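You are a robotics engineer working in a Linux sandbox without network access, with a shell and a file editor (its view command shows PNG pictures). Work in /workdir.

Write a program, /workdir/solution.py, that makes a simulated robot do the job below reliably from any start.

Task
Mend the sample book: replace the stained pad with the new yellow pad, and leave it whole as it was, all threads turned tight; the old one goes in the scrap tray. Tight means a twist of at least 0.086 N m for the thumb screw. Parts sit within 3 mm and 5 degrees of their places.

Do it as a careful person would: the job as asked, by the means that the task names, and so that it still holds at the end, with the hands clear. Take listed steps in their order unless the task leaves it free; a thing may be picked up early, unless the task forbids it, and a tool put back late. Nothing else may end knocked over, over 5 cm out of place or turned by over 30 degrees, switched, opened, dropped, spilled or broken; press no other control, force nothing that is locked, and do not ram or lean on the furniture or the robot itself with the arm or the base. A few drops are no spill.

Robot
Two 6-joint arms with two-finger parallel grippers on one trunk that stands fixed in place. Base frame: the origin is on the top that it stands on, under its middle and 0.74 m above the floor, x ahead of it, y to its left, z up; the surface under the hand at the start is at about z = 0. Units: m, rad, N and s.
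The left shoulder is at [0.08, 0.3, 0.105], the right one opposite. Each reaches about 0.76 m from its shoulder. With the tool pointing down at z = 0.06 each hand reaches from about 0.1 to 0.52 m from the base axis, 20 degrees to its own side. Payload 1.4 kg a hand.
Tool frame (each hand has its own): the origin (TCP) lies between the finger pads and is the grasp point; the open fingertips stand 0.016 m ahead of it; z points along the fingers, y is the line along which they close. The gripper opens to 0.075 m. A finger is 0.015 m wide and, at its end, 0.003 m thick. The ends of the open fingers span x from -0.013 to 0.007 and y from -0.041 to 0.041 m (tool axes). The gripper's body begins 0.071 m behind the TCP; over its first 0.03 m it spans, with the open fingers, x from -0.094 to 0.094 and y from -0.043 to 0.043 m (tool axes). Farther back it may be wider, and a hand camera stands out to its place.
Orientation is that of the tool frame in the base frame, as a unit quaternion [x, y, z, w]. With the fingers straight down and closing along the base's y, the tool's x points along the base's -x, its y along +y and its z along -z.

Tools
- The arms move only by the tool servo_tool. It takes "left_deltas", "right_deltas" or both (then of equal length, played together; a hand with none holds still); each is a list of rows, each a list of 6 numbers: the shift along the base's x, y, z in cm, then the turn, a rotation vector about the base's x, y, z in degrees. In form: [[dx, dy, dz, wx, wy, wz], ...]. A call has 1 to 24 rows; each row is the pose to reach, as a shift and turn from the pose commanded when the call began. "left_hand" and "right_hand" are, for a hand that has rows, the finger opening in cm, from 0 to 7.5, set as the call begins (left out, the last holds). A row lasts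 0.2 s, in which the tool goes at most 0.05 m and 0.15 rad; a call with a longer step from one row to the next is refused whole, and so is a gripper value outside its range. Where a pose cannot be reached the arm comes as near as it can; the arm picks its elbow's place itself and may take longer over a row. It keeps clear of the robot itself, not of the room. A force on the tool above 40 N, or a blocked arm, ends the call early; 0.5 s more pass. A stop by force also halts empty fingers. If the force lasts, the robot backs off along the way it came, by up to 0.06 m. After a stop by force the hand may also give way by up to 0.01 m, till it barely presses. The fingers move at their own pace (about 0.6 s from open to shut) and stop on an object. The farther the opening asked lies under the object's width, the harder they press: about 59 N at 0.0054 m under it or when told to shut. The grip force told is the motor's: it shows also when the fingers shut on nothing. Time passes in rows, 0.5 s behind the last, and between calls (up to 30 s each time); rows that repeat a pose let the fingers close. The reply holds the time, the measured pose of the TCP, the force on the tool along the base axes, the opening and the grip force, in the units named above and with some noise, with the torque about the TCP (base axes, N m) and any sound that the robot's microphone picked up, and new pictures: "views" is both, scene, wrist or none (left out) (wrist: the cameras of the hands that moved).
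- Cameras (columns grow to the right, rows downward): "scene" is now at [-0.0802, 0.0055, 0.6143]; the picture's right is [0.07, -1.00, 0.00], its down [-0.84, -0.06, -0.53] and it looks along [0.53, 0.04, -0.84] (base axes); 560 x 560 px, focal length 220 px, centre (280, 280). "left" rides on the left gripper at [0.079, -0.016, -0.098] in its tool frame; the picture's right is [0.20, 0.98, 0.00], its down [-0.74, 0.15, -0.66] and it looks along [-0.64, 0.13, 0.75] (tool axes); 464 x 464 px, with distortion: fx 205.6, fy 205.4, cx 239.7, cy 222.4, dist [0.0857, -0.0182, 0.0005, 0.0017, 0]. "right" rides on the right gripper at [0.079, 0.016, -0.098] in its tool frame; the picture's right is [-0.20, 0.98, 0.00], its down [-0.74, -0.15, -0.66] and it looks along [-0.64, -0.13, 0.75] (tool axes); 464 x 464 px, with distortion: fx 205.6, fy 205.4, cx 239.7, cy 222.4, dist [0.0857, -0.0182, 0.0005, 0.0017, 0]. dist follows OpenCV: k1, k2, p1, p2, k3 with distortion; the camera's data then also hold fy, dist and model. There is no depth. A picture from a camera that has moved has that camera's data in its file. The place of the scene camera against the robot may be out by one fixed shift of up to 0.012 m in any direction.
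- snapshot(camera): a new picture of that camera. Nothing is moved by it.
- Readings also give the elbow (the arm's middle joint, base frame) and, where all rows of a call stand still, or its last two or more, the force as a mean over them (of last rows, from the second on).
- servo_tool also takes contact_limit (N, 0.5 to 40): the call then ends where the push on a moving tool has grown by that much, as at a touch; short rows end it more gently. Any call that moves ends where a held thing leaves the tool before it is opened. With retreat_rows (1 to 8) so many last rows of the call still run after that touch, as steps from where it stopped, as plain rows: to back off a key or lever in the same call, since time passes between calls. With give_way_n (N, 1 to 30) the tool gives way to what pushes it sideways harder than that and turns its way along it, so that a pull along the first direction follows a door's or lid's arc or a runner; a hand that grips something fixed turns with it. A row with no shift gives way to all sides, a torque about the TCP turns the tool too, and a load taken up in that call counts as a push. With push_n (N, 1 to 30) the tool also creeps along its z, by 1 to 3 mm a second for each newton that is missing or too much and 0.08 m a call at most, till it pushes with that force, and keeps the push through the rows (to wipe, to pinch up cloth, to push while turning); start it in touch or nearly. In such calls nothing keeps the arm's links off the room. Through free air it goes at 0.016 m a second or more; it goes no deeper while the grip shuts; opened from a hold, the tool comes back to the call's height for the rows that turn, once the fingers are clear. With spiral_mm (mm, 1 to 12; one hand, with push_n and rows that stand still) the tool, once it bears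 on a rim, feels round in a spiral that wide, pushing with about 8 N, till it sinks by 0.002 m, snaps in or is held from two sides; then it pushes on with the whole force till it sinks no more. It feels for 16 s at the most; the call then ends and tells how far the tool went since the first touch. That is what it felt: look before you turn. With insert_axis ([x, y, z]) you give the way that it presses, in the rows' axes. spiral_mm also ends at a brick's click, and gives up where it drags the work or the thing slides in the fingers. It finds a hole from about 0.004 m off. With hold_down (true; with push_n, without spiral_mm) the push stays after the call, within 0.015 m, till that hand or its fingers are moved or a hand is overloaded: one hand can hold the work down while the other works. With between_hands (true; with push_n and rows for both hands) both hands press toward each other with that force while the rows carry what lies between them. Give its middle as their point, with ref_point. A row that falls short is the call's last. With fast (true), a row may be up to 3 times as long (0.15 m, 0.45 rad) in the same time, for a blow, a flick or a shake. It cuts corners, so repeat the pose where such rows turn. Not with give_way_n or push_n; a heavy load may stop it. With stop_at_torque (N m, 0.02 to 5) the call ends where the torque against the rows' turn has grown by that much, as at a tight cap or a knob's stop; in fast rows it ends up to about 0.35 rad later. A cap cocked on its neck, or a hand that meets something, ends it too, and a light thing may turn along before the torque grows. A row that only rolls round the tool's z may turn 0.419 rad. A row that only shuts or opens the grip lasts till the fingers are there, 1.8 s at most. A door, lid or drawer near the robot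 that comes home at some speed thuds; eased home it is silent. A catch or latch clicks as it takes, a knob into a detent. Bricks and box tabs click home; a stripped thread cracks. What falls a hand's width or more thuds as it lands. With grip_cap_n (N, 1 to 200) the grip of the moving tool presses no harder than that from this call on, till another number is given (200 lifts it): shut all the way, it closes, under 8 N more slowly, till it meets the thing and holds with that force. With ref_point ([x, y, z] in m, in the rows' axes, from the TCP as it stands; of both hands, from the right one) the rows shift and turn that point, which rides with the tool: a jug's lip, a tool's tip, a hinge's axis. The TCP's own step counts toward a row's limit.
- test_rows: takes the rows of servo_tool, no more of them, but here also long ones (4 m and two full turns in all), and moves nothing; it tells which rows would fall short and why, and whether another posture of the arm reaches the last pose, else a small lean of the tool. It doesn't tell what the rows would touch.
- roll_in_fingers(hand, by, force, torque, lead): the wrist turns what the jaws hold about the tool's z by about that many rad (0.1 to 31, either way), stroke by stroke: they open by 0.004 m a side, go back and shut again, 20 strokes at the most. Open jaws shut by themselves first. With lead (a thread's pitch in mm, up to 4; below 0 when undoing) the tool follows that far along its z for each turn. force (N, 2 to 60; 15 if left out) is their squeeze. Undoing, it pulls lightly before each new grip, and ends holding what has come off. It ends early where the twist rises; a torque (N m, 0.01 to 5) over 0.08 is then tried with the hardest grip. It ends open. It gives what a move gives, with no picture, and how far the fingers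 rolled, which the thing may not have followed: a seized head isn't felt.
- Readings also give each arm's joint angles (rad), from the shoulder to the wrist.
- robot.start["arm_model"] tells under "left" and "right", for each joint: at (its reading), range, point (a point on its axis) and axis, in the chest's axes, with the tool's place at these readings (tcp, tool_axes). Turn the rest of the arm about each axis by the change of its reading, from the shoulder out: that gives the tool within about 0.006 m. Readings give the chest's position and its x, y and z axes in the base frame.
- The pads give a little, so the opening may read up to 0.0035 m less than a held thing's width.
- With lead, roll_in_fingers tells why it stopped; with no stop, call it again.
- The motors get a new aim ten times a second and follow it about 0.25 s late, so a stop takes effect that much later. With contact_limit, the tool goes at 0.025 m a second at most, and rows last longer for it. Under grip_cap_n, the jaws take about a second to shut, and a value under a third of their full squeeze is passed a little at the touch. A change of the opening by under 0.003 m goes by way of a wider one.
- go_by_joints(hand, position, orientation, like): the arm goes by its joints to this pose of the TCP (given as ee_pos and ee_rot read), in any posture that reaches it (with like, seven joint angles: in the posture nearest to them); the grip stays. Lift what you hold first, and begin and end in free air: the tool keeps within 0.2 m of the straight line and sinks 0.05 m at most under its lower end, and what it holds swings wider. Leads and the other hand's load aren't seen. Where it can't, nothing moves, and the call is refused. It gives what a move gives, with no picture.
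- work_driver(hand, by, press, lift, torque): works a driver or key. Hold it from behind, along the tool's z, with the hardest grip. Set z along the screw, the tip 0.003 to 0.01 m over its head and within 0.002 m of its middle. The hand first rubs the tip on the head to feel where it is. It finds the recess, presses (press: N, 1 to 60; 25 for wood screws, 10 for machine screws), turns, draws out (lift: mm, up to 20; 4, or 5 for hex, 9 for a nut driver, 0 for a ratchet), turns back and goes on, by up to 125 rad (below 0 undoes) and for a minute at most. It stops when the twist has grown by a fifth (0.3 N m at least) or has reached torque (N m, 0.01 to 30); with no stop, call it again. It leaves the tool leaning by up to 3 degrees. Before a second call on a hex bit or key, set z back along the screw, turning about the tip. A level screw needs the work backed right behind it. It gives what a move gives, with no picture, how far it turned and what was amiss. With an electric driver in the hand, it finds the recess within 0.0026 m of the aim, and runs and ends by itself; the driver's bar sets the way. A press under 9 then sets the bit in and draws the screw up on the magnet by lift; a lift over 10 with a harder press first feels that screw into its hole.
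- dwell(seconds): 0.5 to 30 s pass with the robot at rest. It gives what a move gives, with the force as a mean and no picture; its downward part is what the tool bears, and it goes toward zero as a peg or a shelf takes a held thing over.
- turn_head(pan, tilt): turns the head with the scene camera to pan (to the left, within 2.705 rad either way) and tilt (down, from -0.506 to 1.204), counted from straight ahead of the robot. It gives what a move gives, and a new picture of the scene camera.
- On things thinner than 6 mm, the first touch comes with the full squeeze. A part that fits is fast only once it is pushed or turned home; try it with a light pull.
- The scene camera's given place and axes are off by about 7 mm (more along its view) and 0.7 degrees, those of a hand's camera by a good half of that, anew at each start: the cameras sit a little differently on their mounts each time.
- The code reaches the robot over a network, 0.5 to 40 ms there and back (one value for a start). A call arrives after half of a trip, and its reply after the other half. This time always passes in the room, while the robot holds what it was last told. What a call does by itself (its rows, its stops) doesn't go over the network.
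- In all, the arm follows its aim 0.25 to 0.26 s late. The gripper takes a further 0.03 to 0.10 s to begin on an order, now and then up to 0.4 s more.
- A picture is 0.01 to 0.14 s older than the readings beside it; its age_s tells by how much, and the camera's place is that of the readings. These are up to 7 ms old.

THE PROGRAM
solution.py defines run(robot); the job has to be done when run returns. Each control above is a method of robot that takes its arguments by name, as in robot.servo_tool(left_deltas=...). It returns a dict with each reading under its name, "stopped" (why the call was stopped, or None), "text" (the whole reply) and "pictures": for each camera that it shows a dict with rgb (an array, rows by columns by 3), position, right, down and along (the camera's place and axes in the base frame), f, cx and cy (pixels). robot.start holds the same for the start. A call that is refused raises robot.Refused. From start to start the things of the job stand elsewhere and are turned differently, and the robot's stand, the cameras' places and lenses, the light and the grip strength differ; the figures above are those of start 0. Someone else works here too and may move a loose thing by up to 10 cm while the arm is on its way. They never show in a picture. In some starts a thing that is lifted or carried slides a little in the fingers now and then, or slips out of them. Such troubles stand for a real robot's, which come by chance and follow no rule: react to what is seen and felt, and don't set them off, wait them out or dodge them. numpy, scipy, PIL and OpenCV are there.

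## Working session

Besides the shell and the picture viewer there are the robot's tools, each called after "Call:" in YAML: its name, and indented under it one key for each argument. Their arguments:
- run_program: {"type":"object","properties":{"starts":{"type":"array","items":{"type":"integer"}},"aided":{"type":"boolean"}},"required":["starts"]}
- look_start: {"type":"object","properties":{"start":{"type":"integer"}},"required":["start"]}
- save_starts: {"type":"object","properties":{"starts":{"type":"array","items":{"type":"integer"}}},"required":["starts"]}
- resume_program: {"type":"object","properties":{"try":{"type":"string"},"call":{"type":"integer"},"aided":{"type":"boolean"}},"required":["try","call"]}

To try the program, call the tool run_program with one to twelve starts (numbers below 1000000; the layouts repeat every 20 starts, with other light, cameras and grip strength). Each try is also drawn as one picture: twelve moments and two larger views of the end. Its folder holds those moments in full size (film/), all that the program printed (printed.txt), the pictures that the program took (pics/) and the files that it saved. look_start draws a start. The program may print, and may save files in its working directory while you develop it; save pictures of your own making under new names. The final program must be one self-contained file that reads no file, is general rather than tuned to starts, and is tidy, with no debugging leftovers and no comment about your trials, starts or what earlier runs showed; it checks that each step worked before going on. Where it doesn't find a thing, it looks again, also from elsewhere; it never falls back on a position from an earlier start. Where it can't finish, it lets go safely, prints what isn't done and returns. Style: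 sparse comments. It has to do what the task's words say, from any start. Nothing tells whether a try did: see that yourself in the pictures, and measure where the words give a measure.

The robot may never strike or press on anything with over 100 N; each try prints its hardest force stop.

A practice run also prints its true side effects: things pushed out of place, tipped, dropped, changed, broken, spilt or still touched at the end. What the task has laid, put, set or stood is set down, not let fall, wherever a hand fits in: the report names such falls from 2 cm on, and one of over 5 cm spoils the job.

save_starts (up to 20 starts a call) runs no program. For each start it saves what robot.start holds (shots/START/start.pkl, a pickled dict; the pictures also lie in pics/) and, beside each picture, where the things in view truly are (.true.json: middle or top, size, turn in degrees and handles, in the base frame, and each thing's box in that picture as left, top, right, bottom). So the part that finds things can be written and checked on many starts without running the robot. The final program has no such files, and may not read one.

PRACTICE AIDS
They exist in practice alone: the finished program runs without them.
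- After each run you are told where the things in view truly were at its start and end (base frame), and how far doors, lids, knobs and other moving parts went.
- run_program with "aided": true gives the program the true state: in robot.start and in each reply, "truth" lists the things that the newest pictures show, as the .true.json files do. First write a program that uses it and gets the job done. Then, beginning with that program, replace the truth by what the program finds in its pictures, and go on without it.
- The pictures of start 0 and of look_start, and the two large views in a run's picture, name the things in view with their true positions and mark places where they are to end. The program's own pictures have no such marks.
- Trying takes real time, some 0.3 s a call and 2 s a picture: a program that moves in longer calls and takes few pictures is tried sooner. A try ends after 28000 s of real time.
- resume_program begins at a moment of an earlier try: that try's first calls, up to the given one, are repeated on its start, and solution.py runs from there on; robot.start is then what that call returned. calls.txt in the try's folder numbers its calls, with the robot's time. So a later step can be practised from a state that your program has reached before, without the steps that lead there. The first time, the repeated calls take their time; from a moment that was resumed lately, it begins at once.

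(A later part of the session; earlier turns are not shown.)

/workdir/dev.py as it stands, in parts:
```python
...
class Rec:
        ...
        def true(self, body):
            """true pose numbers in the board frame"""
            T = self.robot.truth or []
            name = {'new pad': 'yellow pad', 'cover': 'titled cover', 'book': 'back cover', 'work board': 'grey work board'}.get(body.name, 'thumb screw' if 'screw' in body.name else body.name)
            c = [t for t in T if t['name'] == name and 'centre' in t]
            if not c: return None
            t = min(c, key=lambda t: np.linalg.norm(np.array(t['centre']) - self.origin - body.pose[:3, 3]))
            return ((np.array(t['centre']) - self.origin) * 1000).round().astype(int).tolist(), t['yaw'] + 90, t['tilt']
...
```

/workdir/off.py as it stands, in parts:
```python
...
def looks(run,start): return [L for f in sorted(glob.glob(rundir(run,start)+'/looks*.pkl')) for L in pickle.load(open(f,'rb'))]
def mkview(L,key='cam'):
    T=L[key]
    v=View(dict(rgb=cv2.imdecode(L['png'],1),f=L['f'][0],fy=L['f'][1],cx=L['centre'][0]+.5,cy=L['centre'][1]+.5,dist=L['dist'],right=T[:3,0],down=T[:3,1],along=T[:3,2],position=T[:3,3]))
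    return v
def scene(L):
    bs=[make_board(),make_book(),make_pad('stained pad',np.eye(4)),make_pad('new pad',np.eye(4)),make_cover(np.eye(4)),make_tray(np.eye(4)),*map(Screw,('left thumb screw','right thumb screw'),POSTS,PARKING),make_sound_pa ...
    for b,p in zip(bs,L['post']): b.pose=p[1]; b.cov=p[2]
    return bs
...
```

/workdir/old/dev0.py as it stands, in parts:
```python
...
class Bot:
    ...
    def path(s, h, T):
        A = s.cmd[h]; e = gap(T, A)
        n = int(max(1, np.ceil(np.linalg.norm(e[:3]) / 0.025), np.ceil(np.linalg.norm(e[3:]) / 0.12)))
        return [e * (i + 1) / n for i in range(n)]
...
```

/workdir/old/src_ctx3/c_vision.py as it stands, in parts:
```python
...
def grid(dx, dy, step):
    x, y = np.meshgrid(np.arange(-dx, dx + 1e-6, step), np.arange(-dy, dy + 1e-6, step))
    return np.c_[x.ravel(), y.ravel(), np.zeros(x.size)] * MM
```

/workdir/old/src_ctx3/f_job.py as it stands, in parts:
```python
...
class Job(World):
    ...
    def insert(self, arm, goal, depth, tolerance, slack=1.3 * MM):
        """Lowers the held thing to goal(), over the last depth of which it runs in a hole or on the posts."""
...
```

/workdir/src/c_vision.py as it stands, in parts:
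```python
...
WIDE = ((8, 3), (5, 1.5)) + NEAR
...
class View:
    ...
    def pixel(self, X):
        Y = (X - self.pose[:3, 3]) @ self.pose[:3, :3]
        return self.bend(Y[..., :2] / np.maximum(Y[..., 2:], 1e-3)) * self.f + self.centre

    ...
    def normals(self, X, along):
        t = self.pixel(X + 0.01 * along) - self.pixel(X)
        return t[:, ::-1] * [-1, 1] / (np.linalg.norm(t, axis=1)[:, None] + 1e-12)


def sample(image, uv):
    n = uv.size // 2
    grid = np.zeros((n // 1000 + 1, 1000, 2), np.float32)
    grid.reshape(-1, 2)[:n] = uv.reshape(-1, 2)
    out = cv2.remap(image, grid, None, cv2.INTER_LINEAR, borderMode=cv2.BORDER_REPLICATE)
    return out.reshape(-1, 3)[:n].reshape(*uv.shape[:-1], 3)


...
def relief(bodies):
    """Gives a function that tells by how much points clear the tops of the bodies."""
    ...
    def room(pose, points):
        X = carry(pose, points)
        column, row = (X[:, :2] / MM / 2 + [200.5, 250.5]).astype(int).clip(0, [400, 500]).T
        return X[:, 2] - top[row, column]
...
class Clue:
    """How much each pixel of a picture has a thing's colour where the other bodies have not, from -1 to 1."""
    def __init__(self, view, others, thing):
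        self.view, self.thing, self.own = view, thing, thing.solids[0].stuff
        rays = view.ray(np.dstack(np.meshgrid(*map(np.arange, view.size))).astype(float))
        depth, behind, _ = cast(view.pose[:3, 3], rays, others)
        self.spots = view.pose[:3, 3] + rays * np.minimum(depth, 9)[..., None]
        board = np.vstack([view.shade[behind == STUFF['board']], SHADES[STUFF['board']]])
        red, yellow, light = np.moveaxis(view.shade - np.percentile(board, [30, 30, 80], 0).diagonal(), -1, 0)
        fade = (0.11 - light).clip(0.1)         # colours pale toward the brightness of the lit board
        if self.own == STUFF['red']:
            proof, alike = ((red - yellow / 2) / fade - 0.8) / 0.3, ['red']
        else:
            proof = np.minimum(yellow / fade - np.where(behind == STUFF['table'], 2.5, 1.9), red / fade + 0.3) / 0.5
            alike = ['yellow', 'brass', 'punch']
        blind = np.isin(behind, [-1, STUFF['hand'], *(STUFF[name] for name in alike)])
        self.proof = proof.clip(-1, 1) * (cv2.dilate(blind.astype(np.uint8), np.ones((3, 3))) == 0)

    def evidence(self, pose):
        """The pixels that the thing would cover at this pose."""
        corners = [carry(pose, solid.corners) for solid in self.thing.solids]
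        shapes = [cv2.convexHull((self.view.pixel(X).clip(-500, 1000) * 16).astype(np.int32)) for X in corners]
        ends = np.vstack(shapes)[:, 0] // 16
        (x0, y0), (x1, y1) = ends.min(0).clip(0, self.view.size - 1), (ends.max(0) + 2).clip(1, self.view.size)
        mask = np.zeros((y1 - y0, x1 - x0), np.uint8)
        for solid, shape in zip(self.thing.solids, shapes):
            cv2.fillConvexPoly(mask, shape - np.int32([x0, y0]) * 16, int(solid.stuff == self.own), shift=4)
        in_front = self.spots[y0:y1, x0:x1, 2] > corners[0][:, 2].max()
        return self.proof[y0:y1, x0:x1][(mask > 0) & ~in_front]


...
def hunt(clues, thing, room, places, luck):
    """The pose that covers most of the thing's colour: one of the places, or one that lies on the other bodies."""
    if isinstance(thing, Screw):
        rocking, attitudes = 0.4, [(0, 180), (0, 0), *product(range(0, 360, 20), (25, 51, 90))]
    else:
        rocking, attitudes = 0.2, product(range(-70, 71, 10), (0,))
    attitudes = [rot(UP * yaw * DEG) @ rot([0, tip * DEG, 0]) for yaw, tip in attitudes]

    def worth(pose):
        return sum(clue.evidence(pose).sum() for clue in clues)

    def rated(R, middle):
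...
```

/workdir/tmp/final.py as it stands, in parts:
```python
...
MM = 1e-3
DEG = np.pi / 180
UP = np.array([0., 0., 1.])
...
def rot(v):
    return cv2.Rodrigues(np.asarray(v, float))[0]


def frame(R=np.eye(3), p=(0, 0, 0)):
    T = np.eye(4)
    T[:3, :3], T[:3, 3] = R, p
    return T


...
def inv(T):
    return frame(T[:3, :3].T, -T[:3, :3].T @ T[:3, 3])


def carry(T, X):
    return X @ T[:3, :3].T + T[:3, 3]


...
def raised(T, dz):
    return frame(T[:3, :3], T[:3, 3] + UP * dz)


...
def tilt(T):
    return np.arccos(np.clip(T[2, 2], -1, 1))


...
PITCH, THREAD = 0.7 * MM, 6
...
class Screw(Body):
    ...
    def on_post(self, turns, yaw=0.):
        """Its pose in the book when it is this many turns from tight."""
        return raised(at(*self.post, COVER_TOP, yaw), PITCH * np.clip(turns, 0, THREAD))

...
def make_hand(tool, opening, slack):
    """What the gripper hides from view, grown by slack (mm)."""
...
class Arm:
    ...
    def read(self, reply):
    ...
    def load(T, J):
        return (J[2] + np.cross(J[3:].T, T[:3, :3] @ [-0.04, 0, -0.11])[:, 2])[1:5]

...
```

View /workdir/tmp/a.png

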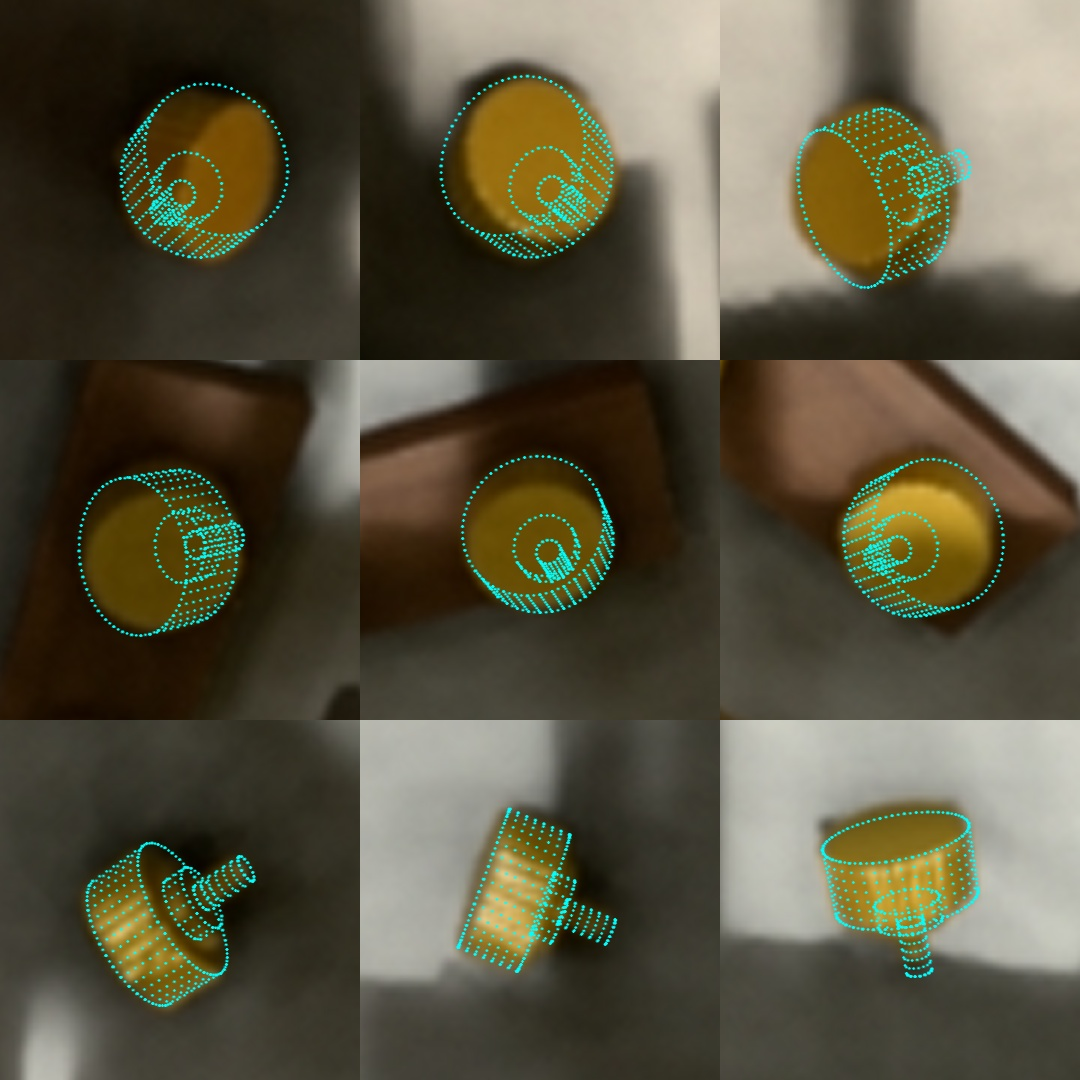

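```bash
cd /workdir && sed -n 1,74p src/c_vision.py; sed -n 88,170p src/c_vision.py; cat tmp/h3.py | head -50
```

```text
from b_model import *
# ---------------------------------------------------------------- seeing

# how far an edge is sought, and the misfit that counts as usual (px), stage by stage
NEAR = ((3, 0.8), (2, 0.5), (1.5, 0.35))
WIDE = ((8, 3), (5, 1.5)) + NEAR
FAR = ((24, 6), (20, 5), (12, 3)) + WIDE


class View:
    def __init__(self, picture):
        self.rgb = picture['rgb'].astype(np.float32)
        self.shade = shade(cv2.GaussianBlur(self.rgb, (0, 0), 0.8))
        self.size = np.array(self.rgb.shape[1::-1])
        self.f = np.array([picture['f'], picture.get('fy', picture['f'])])
        self.centre = np.array([picture['cx'], picture['cy']]) - 0.5
        self.dist = np.array(picture.get('dist', np.zeros(5)), float)
        axes = np.array([picture['right'], picture['down'], picture['along']]).T
        self.pose = self.told = frame(Rotation.from_matrix(axes).as_matrix(), picture['position'])

    def bend(self, p):
        k1, k2, p1, p2, k3 = self.dist
        x, y = p[..., 0], p[..., 1]
        r = np.minimum(x * x + y * y, 3.5)
        g = 1 + r * (k1 + r * (k2 + r * k3))
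        return np.stack([x * g + 2 * p1 * x * y + p2 * (r + 2 * x * x),
                         y * g + p1 * (r + 2 * y * y) + 2 * p2 * x * y], -1)

    def pixel(self, X):
        Y = (X - self.pose[:3, 3]) @ self.pose[:3, :3]
        return self.bend(Y[..., :2] / np.maximum(Y[..., 2:], 1e-3)) * self.f + self.centre

    def ray(self, uv):
        want = (uv - self.centre) / self.f
        p = want.copy()
        for _ in range(8):
            p += 0.9 * (want - self.bend(p))
        d = np.concatenate([p, np.ones_like(p[..., :1])], -1) @ self.pose[:3, :3].T
        return d / np.linalg.norm(d, axis=-1, keepdims=True)

    def inside(self, uv, rim=4):
        return ((uv > rim) & (uv < self.size - 1 - rim)).all(-1)

    def normals(self, X, along):
        t = self.pixel(X + 0.01 * along) - self.pixel(X)
        return t[:, ::-1] * [-1, 1] / (np.linalg.norm(t, axis=1)[:, None] + 1e-12)


def sample(image, uv):
    n = uv.size // 2
    grid = np.zeros((n // 1000 + 1, 1000, 2), np.float32)
    grid.reshape(-1, 2)[:n] = uv.reshape(-1, 2)
    out = cv2.remap(image, grid, None, cv2.INTER_LINEAR, borderMode=cv2.BORDER_REPLICATE)
    return out.reshape(-1, 3)[:n].reshape(*uv.shape[:-1], 3)


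def pick(edges, which):
    return {key: value[which] for key, value in edges.items()}


def cast(eye, rays, bodies):
    """Depth, stuff and surface normal of the model along these rays."""
    shape, rays = rays.shape[:-1], rays.reshape(-1, 3)
    depth, stuff, facing = np.full(len(rays), np.inf), np.full(len(rays), -1), np.zeros((len(rays), 3))
    for body in bodies:
        R = body.pose[:3, :3]
        origin, local = carry(inv(body.pose), eye), rays @ R
        for solid in body.solids:
            t, face = solid.hit(origin, local)
            m = t < depth
            depth[m], stuff[m], facing[m] = t[m], solid.stuff, solid.planes[face[m], :3] @ R.T
    return depth.reshape(shape), stuff.reshape(shape), facing.reshape(*shape, 3)


def outline(view, bodies, wanted, step=3., margin=2.5):
    """Points on the visible outlines of the wanted bodies, step pixels apart, with the stuff on either side."""
    parts = []
    for k, body in enumerate(wanted):
        eye = carry(inv(body.pose), view.pose[:3, 3])
        for solid in (s for s in body.solids if s.trust):
            front = (solid.planes[:, :3] @ eye + solid.planes[:, 3] > 0)[solid.sides]
            m = (front.sum(1) == 1)[solid.edge]
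            parts.append((carry(body.pose, solid.points[m]), solid.runs[m] @ body.pose[:3, :3].T,
                          np.full(m.sum(), k), np.full(m.sum(), solid.trust), np.full(m.sum(), solid.stuff),
                          40 * len(parts) + solid.group[m]))
    E = dict(zip(('X', 'along', 'body', 'trust', 'own', 'edge'), map(np.concatenate, zip(*parts))))
    E['uv'] = view.pixel(E['X'])
    E = pick(E, view.inside(E['uv'], 6) & ((E['X'] - view.pose[:3, 3]) @ view.pose[:3, 2] > 0.02))
    way = np.linalg.norm(view.pixel(E['X'] + E['along']) - E['uv'], axis=1).cumsum()
    E = pick(E, np.diff(way // step, prepend=0) > 0)
    E['n'] = view.normals(E['X'], E['along'])
    across = np.array([-margin, -0.3, 0.3, margin])[:, None]
    depth, stuff, facing = cast(view.pose[:3, 3], view.ray(E['uv'][:, None] + across * E['n'][:, None]), bodies)
    E['sides'] = stuff[:, 1:3]
    E['clean'] = ((facing[:, [0, 3]] * facing[:, [1, 2]]).sum(-1) > 0.7).all(1)
    ok = (stuff[:, 0] == stuff[:, 1]) & (stuff[:, 2] == stuff[:, 3]) & (stuff[:, 1] != stuff[:, 2])
    nearer = np.linalg.norm(E['X'] - view.pose[:3, 3], axis=1)[:, None] - depth[:, 1:3]
    ok &= (nearer < np.where(E['sides'] == E['own'][:, None], 12, 3) * MM).all(1)
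    ok &= (E['sides'] == E['own'][:, None]).any(1) & ((stuff >= 0) & (stuff != STUFF['hand'])).all(1)
    return pick(E, ok)


def seek(view, E, reach):
    """How far along its normal each edge point is found in the picture (px), and how clearly."""
    tangent = E['n'][:, None, ::-1] * [1, -1]
    want = SHADES[E['sides'][:, 1]] - SHADES[E['sides'][:, 0]]
    want /= (want ** 2).sum(1)[:, None]

    def profile(offsets):
        uv = E['uv'][:, None] + offsets[..., None] * E['n'][:, None]
        return sum(sample(view.rgb, uv + k * tangent) for k in (-1, 0, 1)) / 3

    s = np.arange(-reach - 1.5, reach + 1.51, 0.5)
    level = (shade(profile(s[None])) * want[:, None]).sum(-1)
    rise = (level[:, 6:] - level[:, :-6]).clip(0, 1)
    best = (rise * np.exp(-0.5 * (s[3:-3] / (reach + 1)) ** 2)).argmax(1)
    offset, rise = s[3:-3][best], rise[np.arange(len(best)), best]
    if reach > 3:
        return offset, rise * (rise > 0.3)
    for _ in range(3):
        rgb = profile(offset[:, None] + np.arange(-2.5, 2.51, 0.5))
        light = rgb ** 2.2
        a, b = light[:, :2].mean(1)[:, None], light[:, -2:].mean(1)[:, None]
        mix = ((light - a) * (b - a)).sum(-1) / (((b - a) ** 2).sum(-1) + 1e-6)
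        step = (0.5 - mix[:, 1:-1]).sum(1) * 0.5
        offset = offset + step.clip(-1, 1)
    a, b = rgb[:, :2].mean(1), rgb[:, -2:].mean(1)
    good = (((shade(b) - shade(a)) * want).sum(1) > 0.3) & (np.abs(step) < 0.3)
    good &= (np.abs(mix - 0.5).max(1) < 1) & (np.abs(offset) < reach + 0.5)
    return offset, good * (np.linalg.norm(b - a, axis=1) / 50).clip(0, 1) * np.where(E['clean'], 1, 0.4)


def slopes(view, E, pivot):
    """Change of each edge point along its normal for a small shift, and turn about pivot, of what it lies on."""
    G = np.stack([((view.pixel(E['X'] + 1e-5 * a) - E['uv']) * E['n']).sum(1) / 1e-5 for a in np.eye(3)], 1)
    return np.hstack([G, np.cross(E['X'] - pivot, G)])


def solve(J, r, weight, info, pull, scale):
    """Robust least squares with a prior; gives the step, its covariance and what is left."""
    d = np.zeros(J.shape[1])
    for k in np.geomspace(4, 1, 8):
        Jw = J.T * (weight / (1 + ((r - J @ d) / (scale * k)) ** 2) ** 2 / (2 * scale) ** 2)
        H = Jw @ J + info
        d = np.linalg.solve(H, Jw @ r + info @ pull)
    return d, np.linalg.inv(H), r - J @ d


def agreement(view, E, uv, normals):
    """How well the colours beside the edge points would suit the model if the points lay at uv."""
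    want = SHADES[E['sides'][:, 1]] - SHADES[E['sides'][:, 0]]
    got = sample(view.shade, uv + 2 * normals) - sample(view.shade, uv - 2 * normals)
    return ((1 - ((got - want) ** 2).sum(-1) / (want ** 2).sum(1)).clip(0, 1) * view.inside(uv)).mean(-1)


def thin(E, most):
    return pick(E, slice(None, None, len(E['X']) // most + 1))
import sys; sys.path.insert(0,'/workdir')
from off import *
keep=pickle.load(open('tmp/held.pkl','rb'))
for run,s,k,e,L in keep:
    v=mkview(L); bs=scene(L); screw=bs[k]; hand=make_hand(v.pose@inv(L['mount']),L['opening'],1.2)
    back=np.cross(hand.pose[:3,1],-UP); axis=back/np.linalg.norm(back); P=screw.pose
    out=[]
    for d in (-4,-3,-2,-1,0,1,2,3,4):
        screw.pose=frame(p=-axis*(e[0]+d)*MM)@P; P0=screw.pose
        far_edge(v,bs+[hand],screw,axis)
        out.append(' same' if screw.pose is P0 else '%5.1f'%(e[0]+(screw.pose[:3,3]-P[:3,3])@axis*1000))
    print(run,str(s).rjust(2),k,'%4.1f'%e[0],' '.join(out))
```

```bash
cd /workdir && grep -c -E "HUNT (left|right)" runs/*/notes.txt | grep -v ":0" | tr '\n' ' '; python - <<'EOF'
import glob,re,numpy as np
z=[]
for f in glob.glob('/workdir/runs/0[23][0-9]_*/notes.txt'):
    if int(f.split('/')[-2][:3])<26: continue
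    for l in open(f):
        m=re.match(r'\d+ parked \[(.*?)\] true \(\[(.*?)\], (\S+), (\d+)',l)
        if m: z.append([*map(float,m[1].split()),int(m[4])])
z=np.array(z); ok=z[z[:,6]<12]
print(len(z),len(ok)); print(np.percentile(ok[:,:5],[0,2,50,98,100],axis=0).round(1)); print(z[z[:,6]>=12])
EOF
```

```text
runs/022_start9/notes.txt:12 runs/024_start0/notes.txt:6 runs/024_start13/notes.txt:4 runs/024_start15/notes.txt:5 runs/024_start18/notes.txt:7 runs/024_start7/notes.txt:22 runs/027_start10/notes.txt:2 runs/027_start25/notes.txt:4 runs/027_start28/notes.txt:4 runs/027_start35/notes.txt:3 runs/030_start202/notes.txt:4 runs/030_start208/notes.txt:1 runs/030_start212/notes.txt:1 runs/034_start244/notes.txt:2 runs/036_start304/notes.txt:1 runs/037_start304/notes.txt:5 runs/038_start304/notes.txt:17 109 108
[[-1.8 -1.4 -2.4 -0.6 -1. ]
 [-1.6 -1.4 -1.8 -0.5 -0.8]
 [-0.8 -0.2 -0.4  0.1 -0.2]
 [ 0.9  0.8  0.9  0.5  0.3]
 [ 1.8  1.5  1.7  0.5  0.4]]
[[-5.40e-01  1.84e+00  3.13e+00 -9.40e-01 -6.00e-01 -1.00e-02  5.00e+01]]
```

```bash
cd /workdir && cat > tmp/hd.py <<'EOF'
import sys,re; sys.path.insert(0,'/workdir')
from off import *
out=[]
for d in sorted(glob.glob('/workdir/runs/*/notes.txt')):
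    run,start=map(int,re.match(r'.*/(\d+)_start(\d+)',d).groups())
    if run<24: continue
    H=[m for l in open(d) if (m:=re.match(r'(\d+) HUNT (left|right) thumb screw \[(.*?)\] tilt (\d+) head (\S+) ev (\S+)/(\d+) true \(\[(.*?)\], (\S+), (\d+)',l))]
    if not H: continue
    LK=looks(run,start)
    for m in H:
        n=int(m[1]); Ls=[L for L in LK if L['n']<=n][-3:]; true=np.array(eval(m[8])); est=np.array([*map(float,m[3].split())])
        if np.linalg.norm(true[:2]-Ls[1]['tool'][:2,3]*1000)>62: continue
        out.append(dict(run=run,start=start,n=n,k=6+(m[2]=='right'),Ls=Ls,true=true,tilt=int(m[10]),est=est,etilt=int(m[4])))
pickle.dump(out,open('/workdir/tmp/hunts.pkl','wb')); print(len(out))
for h in out:
    e=np.linalg.norm(h['est']-h['true'])
    if e>2.5 or abs(h['etilt']-h['tilt'])>15: print(h['run'],h['start'],h['n'],h['true'],h['tilt'],'err %.1f'%e,h['etilt'])
EOF
python tmp/hd.py
cat > tmp/he.py <<'EOF'
import sys; sys.path.insert(0,'/workdir')
from off import *
import c_vision, time
from multiprocessing import Pool
H=pickle.load(open('/workdir/tmp/hunts.pkl','rb'))
def setup(h):
    clues=[]
    for L in h['Ls']:
        v=mkview(L); bs=scene(L); thing=bs[h['k']]; others=[b for b in bs if b is not thing]
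        clues.append(Clue(v,others+[make_hand(v.pose@inv(L['mount']),L['opening'],1.2)],thing))
    thing.pose=frame(p=np.r_[L['tool'][:2,3],.02]); seat=thing.on_post(THREAD)
    places=[raised(bs[1].pose@seat,dz*MM) for dz in (0,4,-3)]+[thing.hole]
    return clues,thing,relief(others),places
def one(job):
    i,seed,env=job; h=H[i]; vars(c_vision).update(env); t0=time.time()
    pose=hunt(*setup(h),np.random.default_rng(seed))
    return i,np.linalg.norm((pose@[0,0,.0025,1])[:3]*1000-h['true']),tilt(pose)/DEG,time.time()-t0
if __name__=='__main__':
    which=eval(sys.argv[1]) if sys.argv[1]!='all' else range(len(H))
    for env in sys.argv[2:]:
        with Pool() as p: out=p.map(one,[(i,1,eval(env)) for i in which],1)
        bad=[o for o in out if o[1]>2.5 or abs(o[2]-H[o[0]]['tilt'])>15]
        print(env,'bad',len(bad),'of',len(out),'median err %.2f'%np.median([o[1] for o in out]),'s %.1f'%np.mean([o[3] for o in out]))
        print('   ',' '.join(f'#{i}:{e:.1f}/{t:.0f}v{H[i]["tilt"]}' for i,e,t,_ in bad),flush=True)
EOF
export OMP_NUM_THREADS=1 OPENBLAS_NUM_THREADS=1; time timeout 500 python tmp/he.py all '{}'
```

```text
87
24 13 225 [ 81 -19  23] 180 err 2.8 163
24 18 485 [109 -24  27] 0 err 6.0 52
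24 18 749 [  66 -126   23] 0 err 3.2 25
24 18 905 [  73 -138   20] 48 err 4.8 180
24 7 683 [-73 -45  20] 48 err 2.9 69
24 7 782 [-76 -46  20] 49 err 2.6 68
27 35 463 [35 45 26] 111 err 11.0 52
38 304 56 [-76 -49  20] 49 err 4.2 52
38 304 631 [109  24  27] 0 err 6.2 52
{} bad 6 of 87 median err 0.98 s 5.1
    #15:5.9/52v0 #16:3.2/26v0 #25:2.7/70v49 #54:11.0/52v111 #72:4.8/52v49 #84:6.3/52v0
real	3m41.675s
user	6m29.797s
sys	0m20.854s
```

```bash
cd /workdir && python - <<'EOF'
p='src/c_vision.py'; s=open(p).read()
old="""        return self.proof[y0:y1, x0:x1][(mask > 0) & ~in_front]
"""
new=old+'''
    def rims(self, pose):
        """The share of a screw head's edges that the picture shows at this pose, give or take a pixel."""
        view, head = self.view, self.thing.solids[0]
        front = (head.planes @ np.r_[carry(inv(pose), view.pose[:3, 3]), 1] > 0)[head.sides]
        round_face = (np.abs(head.planes[:, 2]) > 0.5)[head.sides].any(1)
        shown = (front.any(1) & (round_face | ~front.all(1)))[head.edge]
        X = carry(pose, head.points[shown])
        uv, across = view.pixel(X) + NUDGES[:, None], view.normals(X, head.runs[shown] @ pose[:3, :3].T)
        step = np.linalg.norm(sample(self.light, uv + across) - sample(self.light, uv - across), axis=-1)
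        return (step / CONTRAST).clip(0, 1).mean(1).max()
'''
assert old in s; s=s.replace(old,new)
old="""        self.view, self.thing, self.own = view, thing, thing.solids[0].stuff
"""
new="""        self.view, self.thing, self.own, self.light = view, thing, thing.solids[0].stuff, np.log(view.rgb + 15)
"""
assert old in s; s=s.replace(old,new)
old="""FAR = ((24, 6), (20, 5), (12, 3)) + WIDE
"""
new=old+"""NUDGES = np.array(list(product((-1, 0, 1), repeat=2)))
CONTRAST, RIMS = 0.3, 500
"""
s=s.replace(old,new)
open(p,'w').write(s)
EOF
cat > tmp/hr.py <<'EOF'
"""rim scores of the best pose in each attitude"""
import sys; sys.path.insert(0,'/workdir'); sys.path.insert(0,'/workdir/tmp')
from he import *
def one(i):
    h=H[i]; clues,thing,room,places=setup(h); c0=c_vision.CONTRAST
    def rated(R,mid):
        pose=frame(R,np.r_[mid,.03]-R@thing.middle); return raised(pose,-room(pose,thing.skin).min())
    att=[(0,180),(0,0),*product(range(0,360,15),(25,49,70,90,111))]; res=[]
    def both(P): 
        r=[]
        for c in (.2,.35,.6): c_vision.CONTRAST=c; r.append(sum(cl.rims(P) for cl in clues))
        return [sum(cl.evidence(P).sum() for cl in clues),*r]
    def ev(P): return sum(cl.evidence(P).sum() for cl in clues)
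    for yaw,tip in att:
        R=rot(UP*yaw*DEG)@rot([0,tip*DEG,0]); mid=h['true'][:2]*MM; P=rated(R,mid); w=ev(P)
        for st in (4,2,2,1,.5):
            for d in ((1,0),(-1,0),(0,1),(0,-1)):
                m2=mid+np.array(d)*st*MM; P2=rated(R,m2); w2=ev(P2)
                if w2>w: mid,P,w=m2,P2,w2
        res.append([np.linalg.norm((P@[0,0,.0025,1])[:3]*1000-h['true']),tip,*both(P)])
    for P in places:
        P=max((frame(p=s)@P for s in grid(2,2,1)),key=ev); res.append([np.linalg.norm((P@[0,0,.0025,1])[:3]*1000-h['true']),0,*both(P)])
    return np.array(res)
if __name__=='__main__':
    with Pool() as p: out=p.map(one,range(len(H)),1)
    pickle.dump(out,open('/workdir/tmp/hr.pkl','wb'))
    for c in range(3):
        for lam in (0,200,400,800,1600,3200):
            bad=[]
            for i,r in enumerate(out):
                b=r[np.argmax(r[:,2]+lam*r[:,3+c])]
                if b[0]>2.6 or abs(b[1]-H[i]['tilt'])>15: bad.append(i)
            print(c,lam,len(bad),bad)
EOF
export OMP_NUM_THREADS=1 OPENBLAS_NUM_THREADS=1; time timeout 560 python tmp/hr.py
```

```text
0 0 14 [8, 9, 15, 16, 23, 25, 34, 53, 54, 57, 64, 67, 72, 84]
0 200 4 [16, 25, 54, 57]
0 400 3 [16, 54, 57]
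0 800 6 [16, 34, 50, 53, 54, 57]
0 1600 10 [4, 16, 34, 36, 38, 50, 53, 54, 57, 83]
0 3200 16 [0, 4, 16, 18, 31, 33, 34, 36, 37, 38, 40, 50, 53, 54, 57, 83]
1 0 14 [8, 9, 15, 16, 23, 25, 34, 53, 54, 57, 64, 67, 72, 84]
1 200 3 [16, 54, 57]
1 400 5 [16, 53, 54, 57, 83]
1 800 6 [16, 18, 53, 54, 57, 83]
1 1600 8 [4, 16, 18, 50, 53, 54, 57, 83]
1 3200 13 [1, 4, 8, 16, 18, 38, 50, 53, 54, 57, 78, 79, 83]
2 0 14 [8, 9, 15, 16, 23, 25, 34, 53, 54, 57, 64, 67, 72, 84]
2 200 3 [16, 54, 57]
2 400 3 [16, 54, 57]
2 800 2 [54, 57]
2 1600 2 [54, 57]
2 3200 2 [54, 57]
real	2m35.145s
user	4m47.031s
sys	0m14.763s
```

```bash
cd /workdir && python - <<'EOF'
p='src/c_vision.py'; s=open(p).read()
s=s.replace("CONTRAST, RIMS = 0.3, 500\n","CONTRAST, RIMS = 0.6, 800\n")
old="""        return sum(clue.evidence(pose).sum() for clue in clues)
"""
new="""        return sum(clue.evidence(pose).sum() + (RIMS * clue.rims(pose) if is_screw else 0) for clue in clues)
"""
assert old in s; s=s.replace(old,new)
old="""    if isinstance(thing, Screw):
        rocking, attitudes"""
new="""    is_screw = isinstance(thing, Screw)
    if is_screw:
        rocking, attitudes"""
assert old in s; s=s.replace(old,new)
open(p,'w').write(s)
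EOF
export OMP_NUM_THREADS=1 OPENBLAS_NUM_THREADS=1; time timeout 570 python tmp/he.py all '{}'
```

```text
{} bad 9 of 87 median err 0.93 s 7.3
    #8:4.0/180v49 #13:5.6/180v49 #25:3.5/180v49 #32:5.2/174v49 #53:5.4/174v49 #54:10.9/67v111 #73:5.6/180v49 #83:3.8/180v49 #86:4.9/174v49
real	5m22.063s
user	10m18.443s
sys	0m11.828s
```

```bash
cd /workdir; diff old/src_035/c_vision.py src/c_vision.py; wc -l src/*.py; cmp solution.py old/final_035.py && echo same
```

```text
7a8,9
> NUDGES = np.array(list(product((-1, 0, 1), repeat=2)))
> CONTRAST, RIMS = 0.6, 800
340c342
<         self.view, self.thing, self.own = view, thing, thing.solids[0].stuff
---
>         self.view, self.thing, self.own, self.light = view, thing, thing.solids[0].stuff, np.log(view.rgb + 15)
366a369,379
>     def rims(self, pose):
>         """The share of a screw head's edges that the picture shows at this pose, give or take a pixel."""
>         view, head = self.view, self.thing.solids[0]
>         front = (head.planes @ np.r_[carry(inv(pose), view.pose[:3, 3]), 1] > 0)[head.sides]
>         round_face = (np.abs(head.planes[:, 2]) > 0.5)[head.sides].any(1)
>         shown = (front.any(1) & (round_face | ~front.all(1)))[head.edge]
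>         X = carry(pose, head.points[shown])
>         uv, across = view.pixel(X) + NUDGES[:, None], view.normals(X, head.runs[shown] @ pose[:3, :3].T)
>         step = np.linalg.norm(sample(self.light, uv + across) - sample(self.light, uv - across), axis=-1)
>         return (step / CONTRAST).clip(0, 1).mean(1).max()
> 
381c394,395
<     if isinstance(thing, Screw):
---
>     is_screw = isinstance(thing, Screw)
>     if is_screw:
388c402
<         return sum(clue.evidence(pose).sum() for clue in clues)
---
>         return sum(clue.evidence(pose).sum() + (RIMS * clue.rims(pose) if is_screw else 0) for clue in clues)
   97 src/a_geometry.py
  174 src/b_model.py
  434 src/c_vision.py
  282 src/d_arm.py
  127 src/e_world.py
  737 src/f_job.py
 1851 total
same
```

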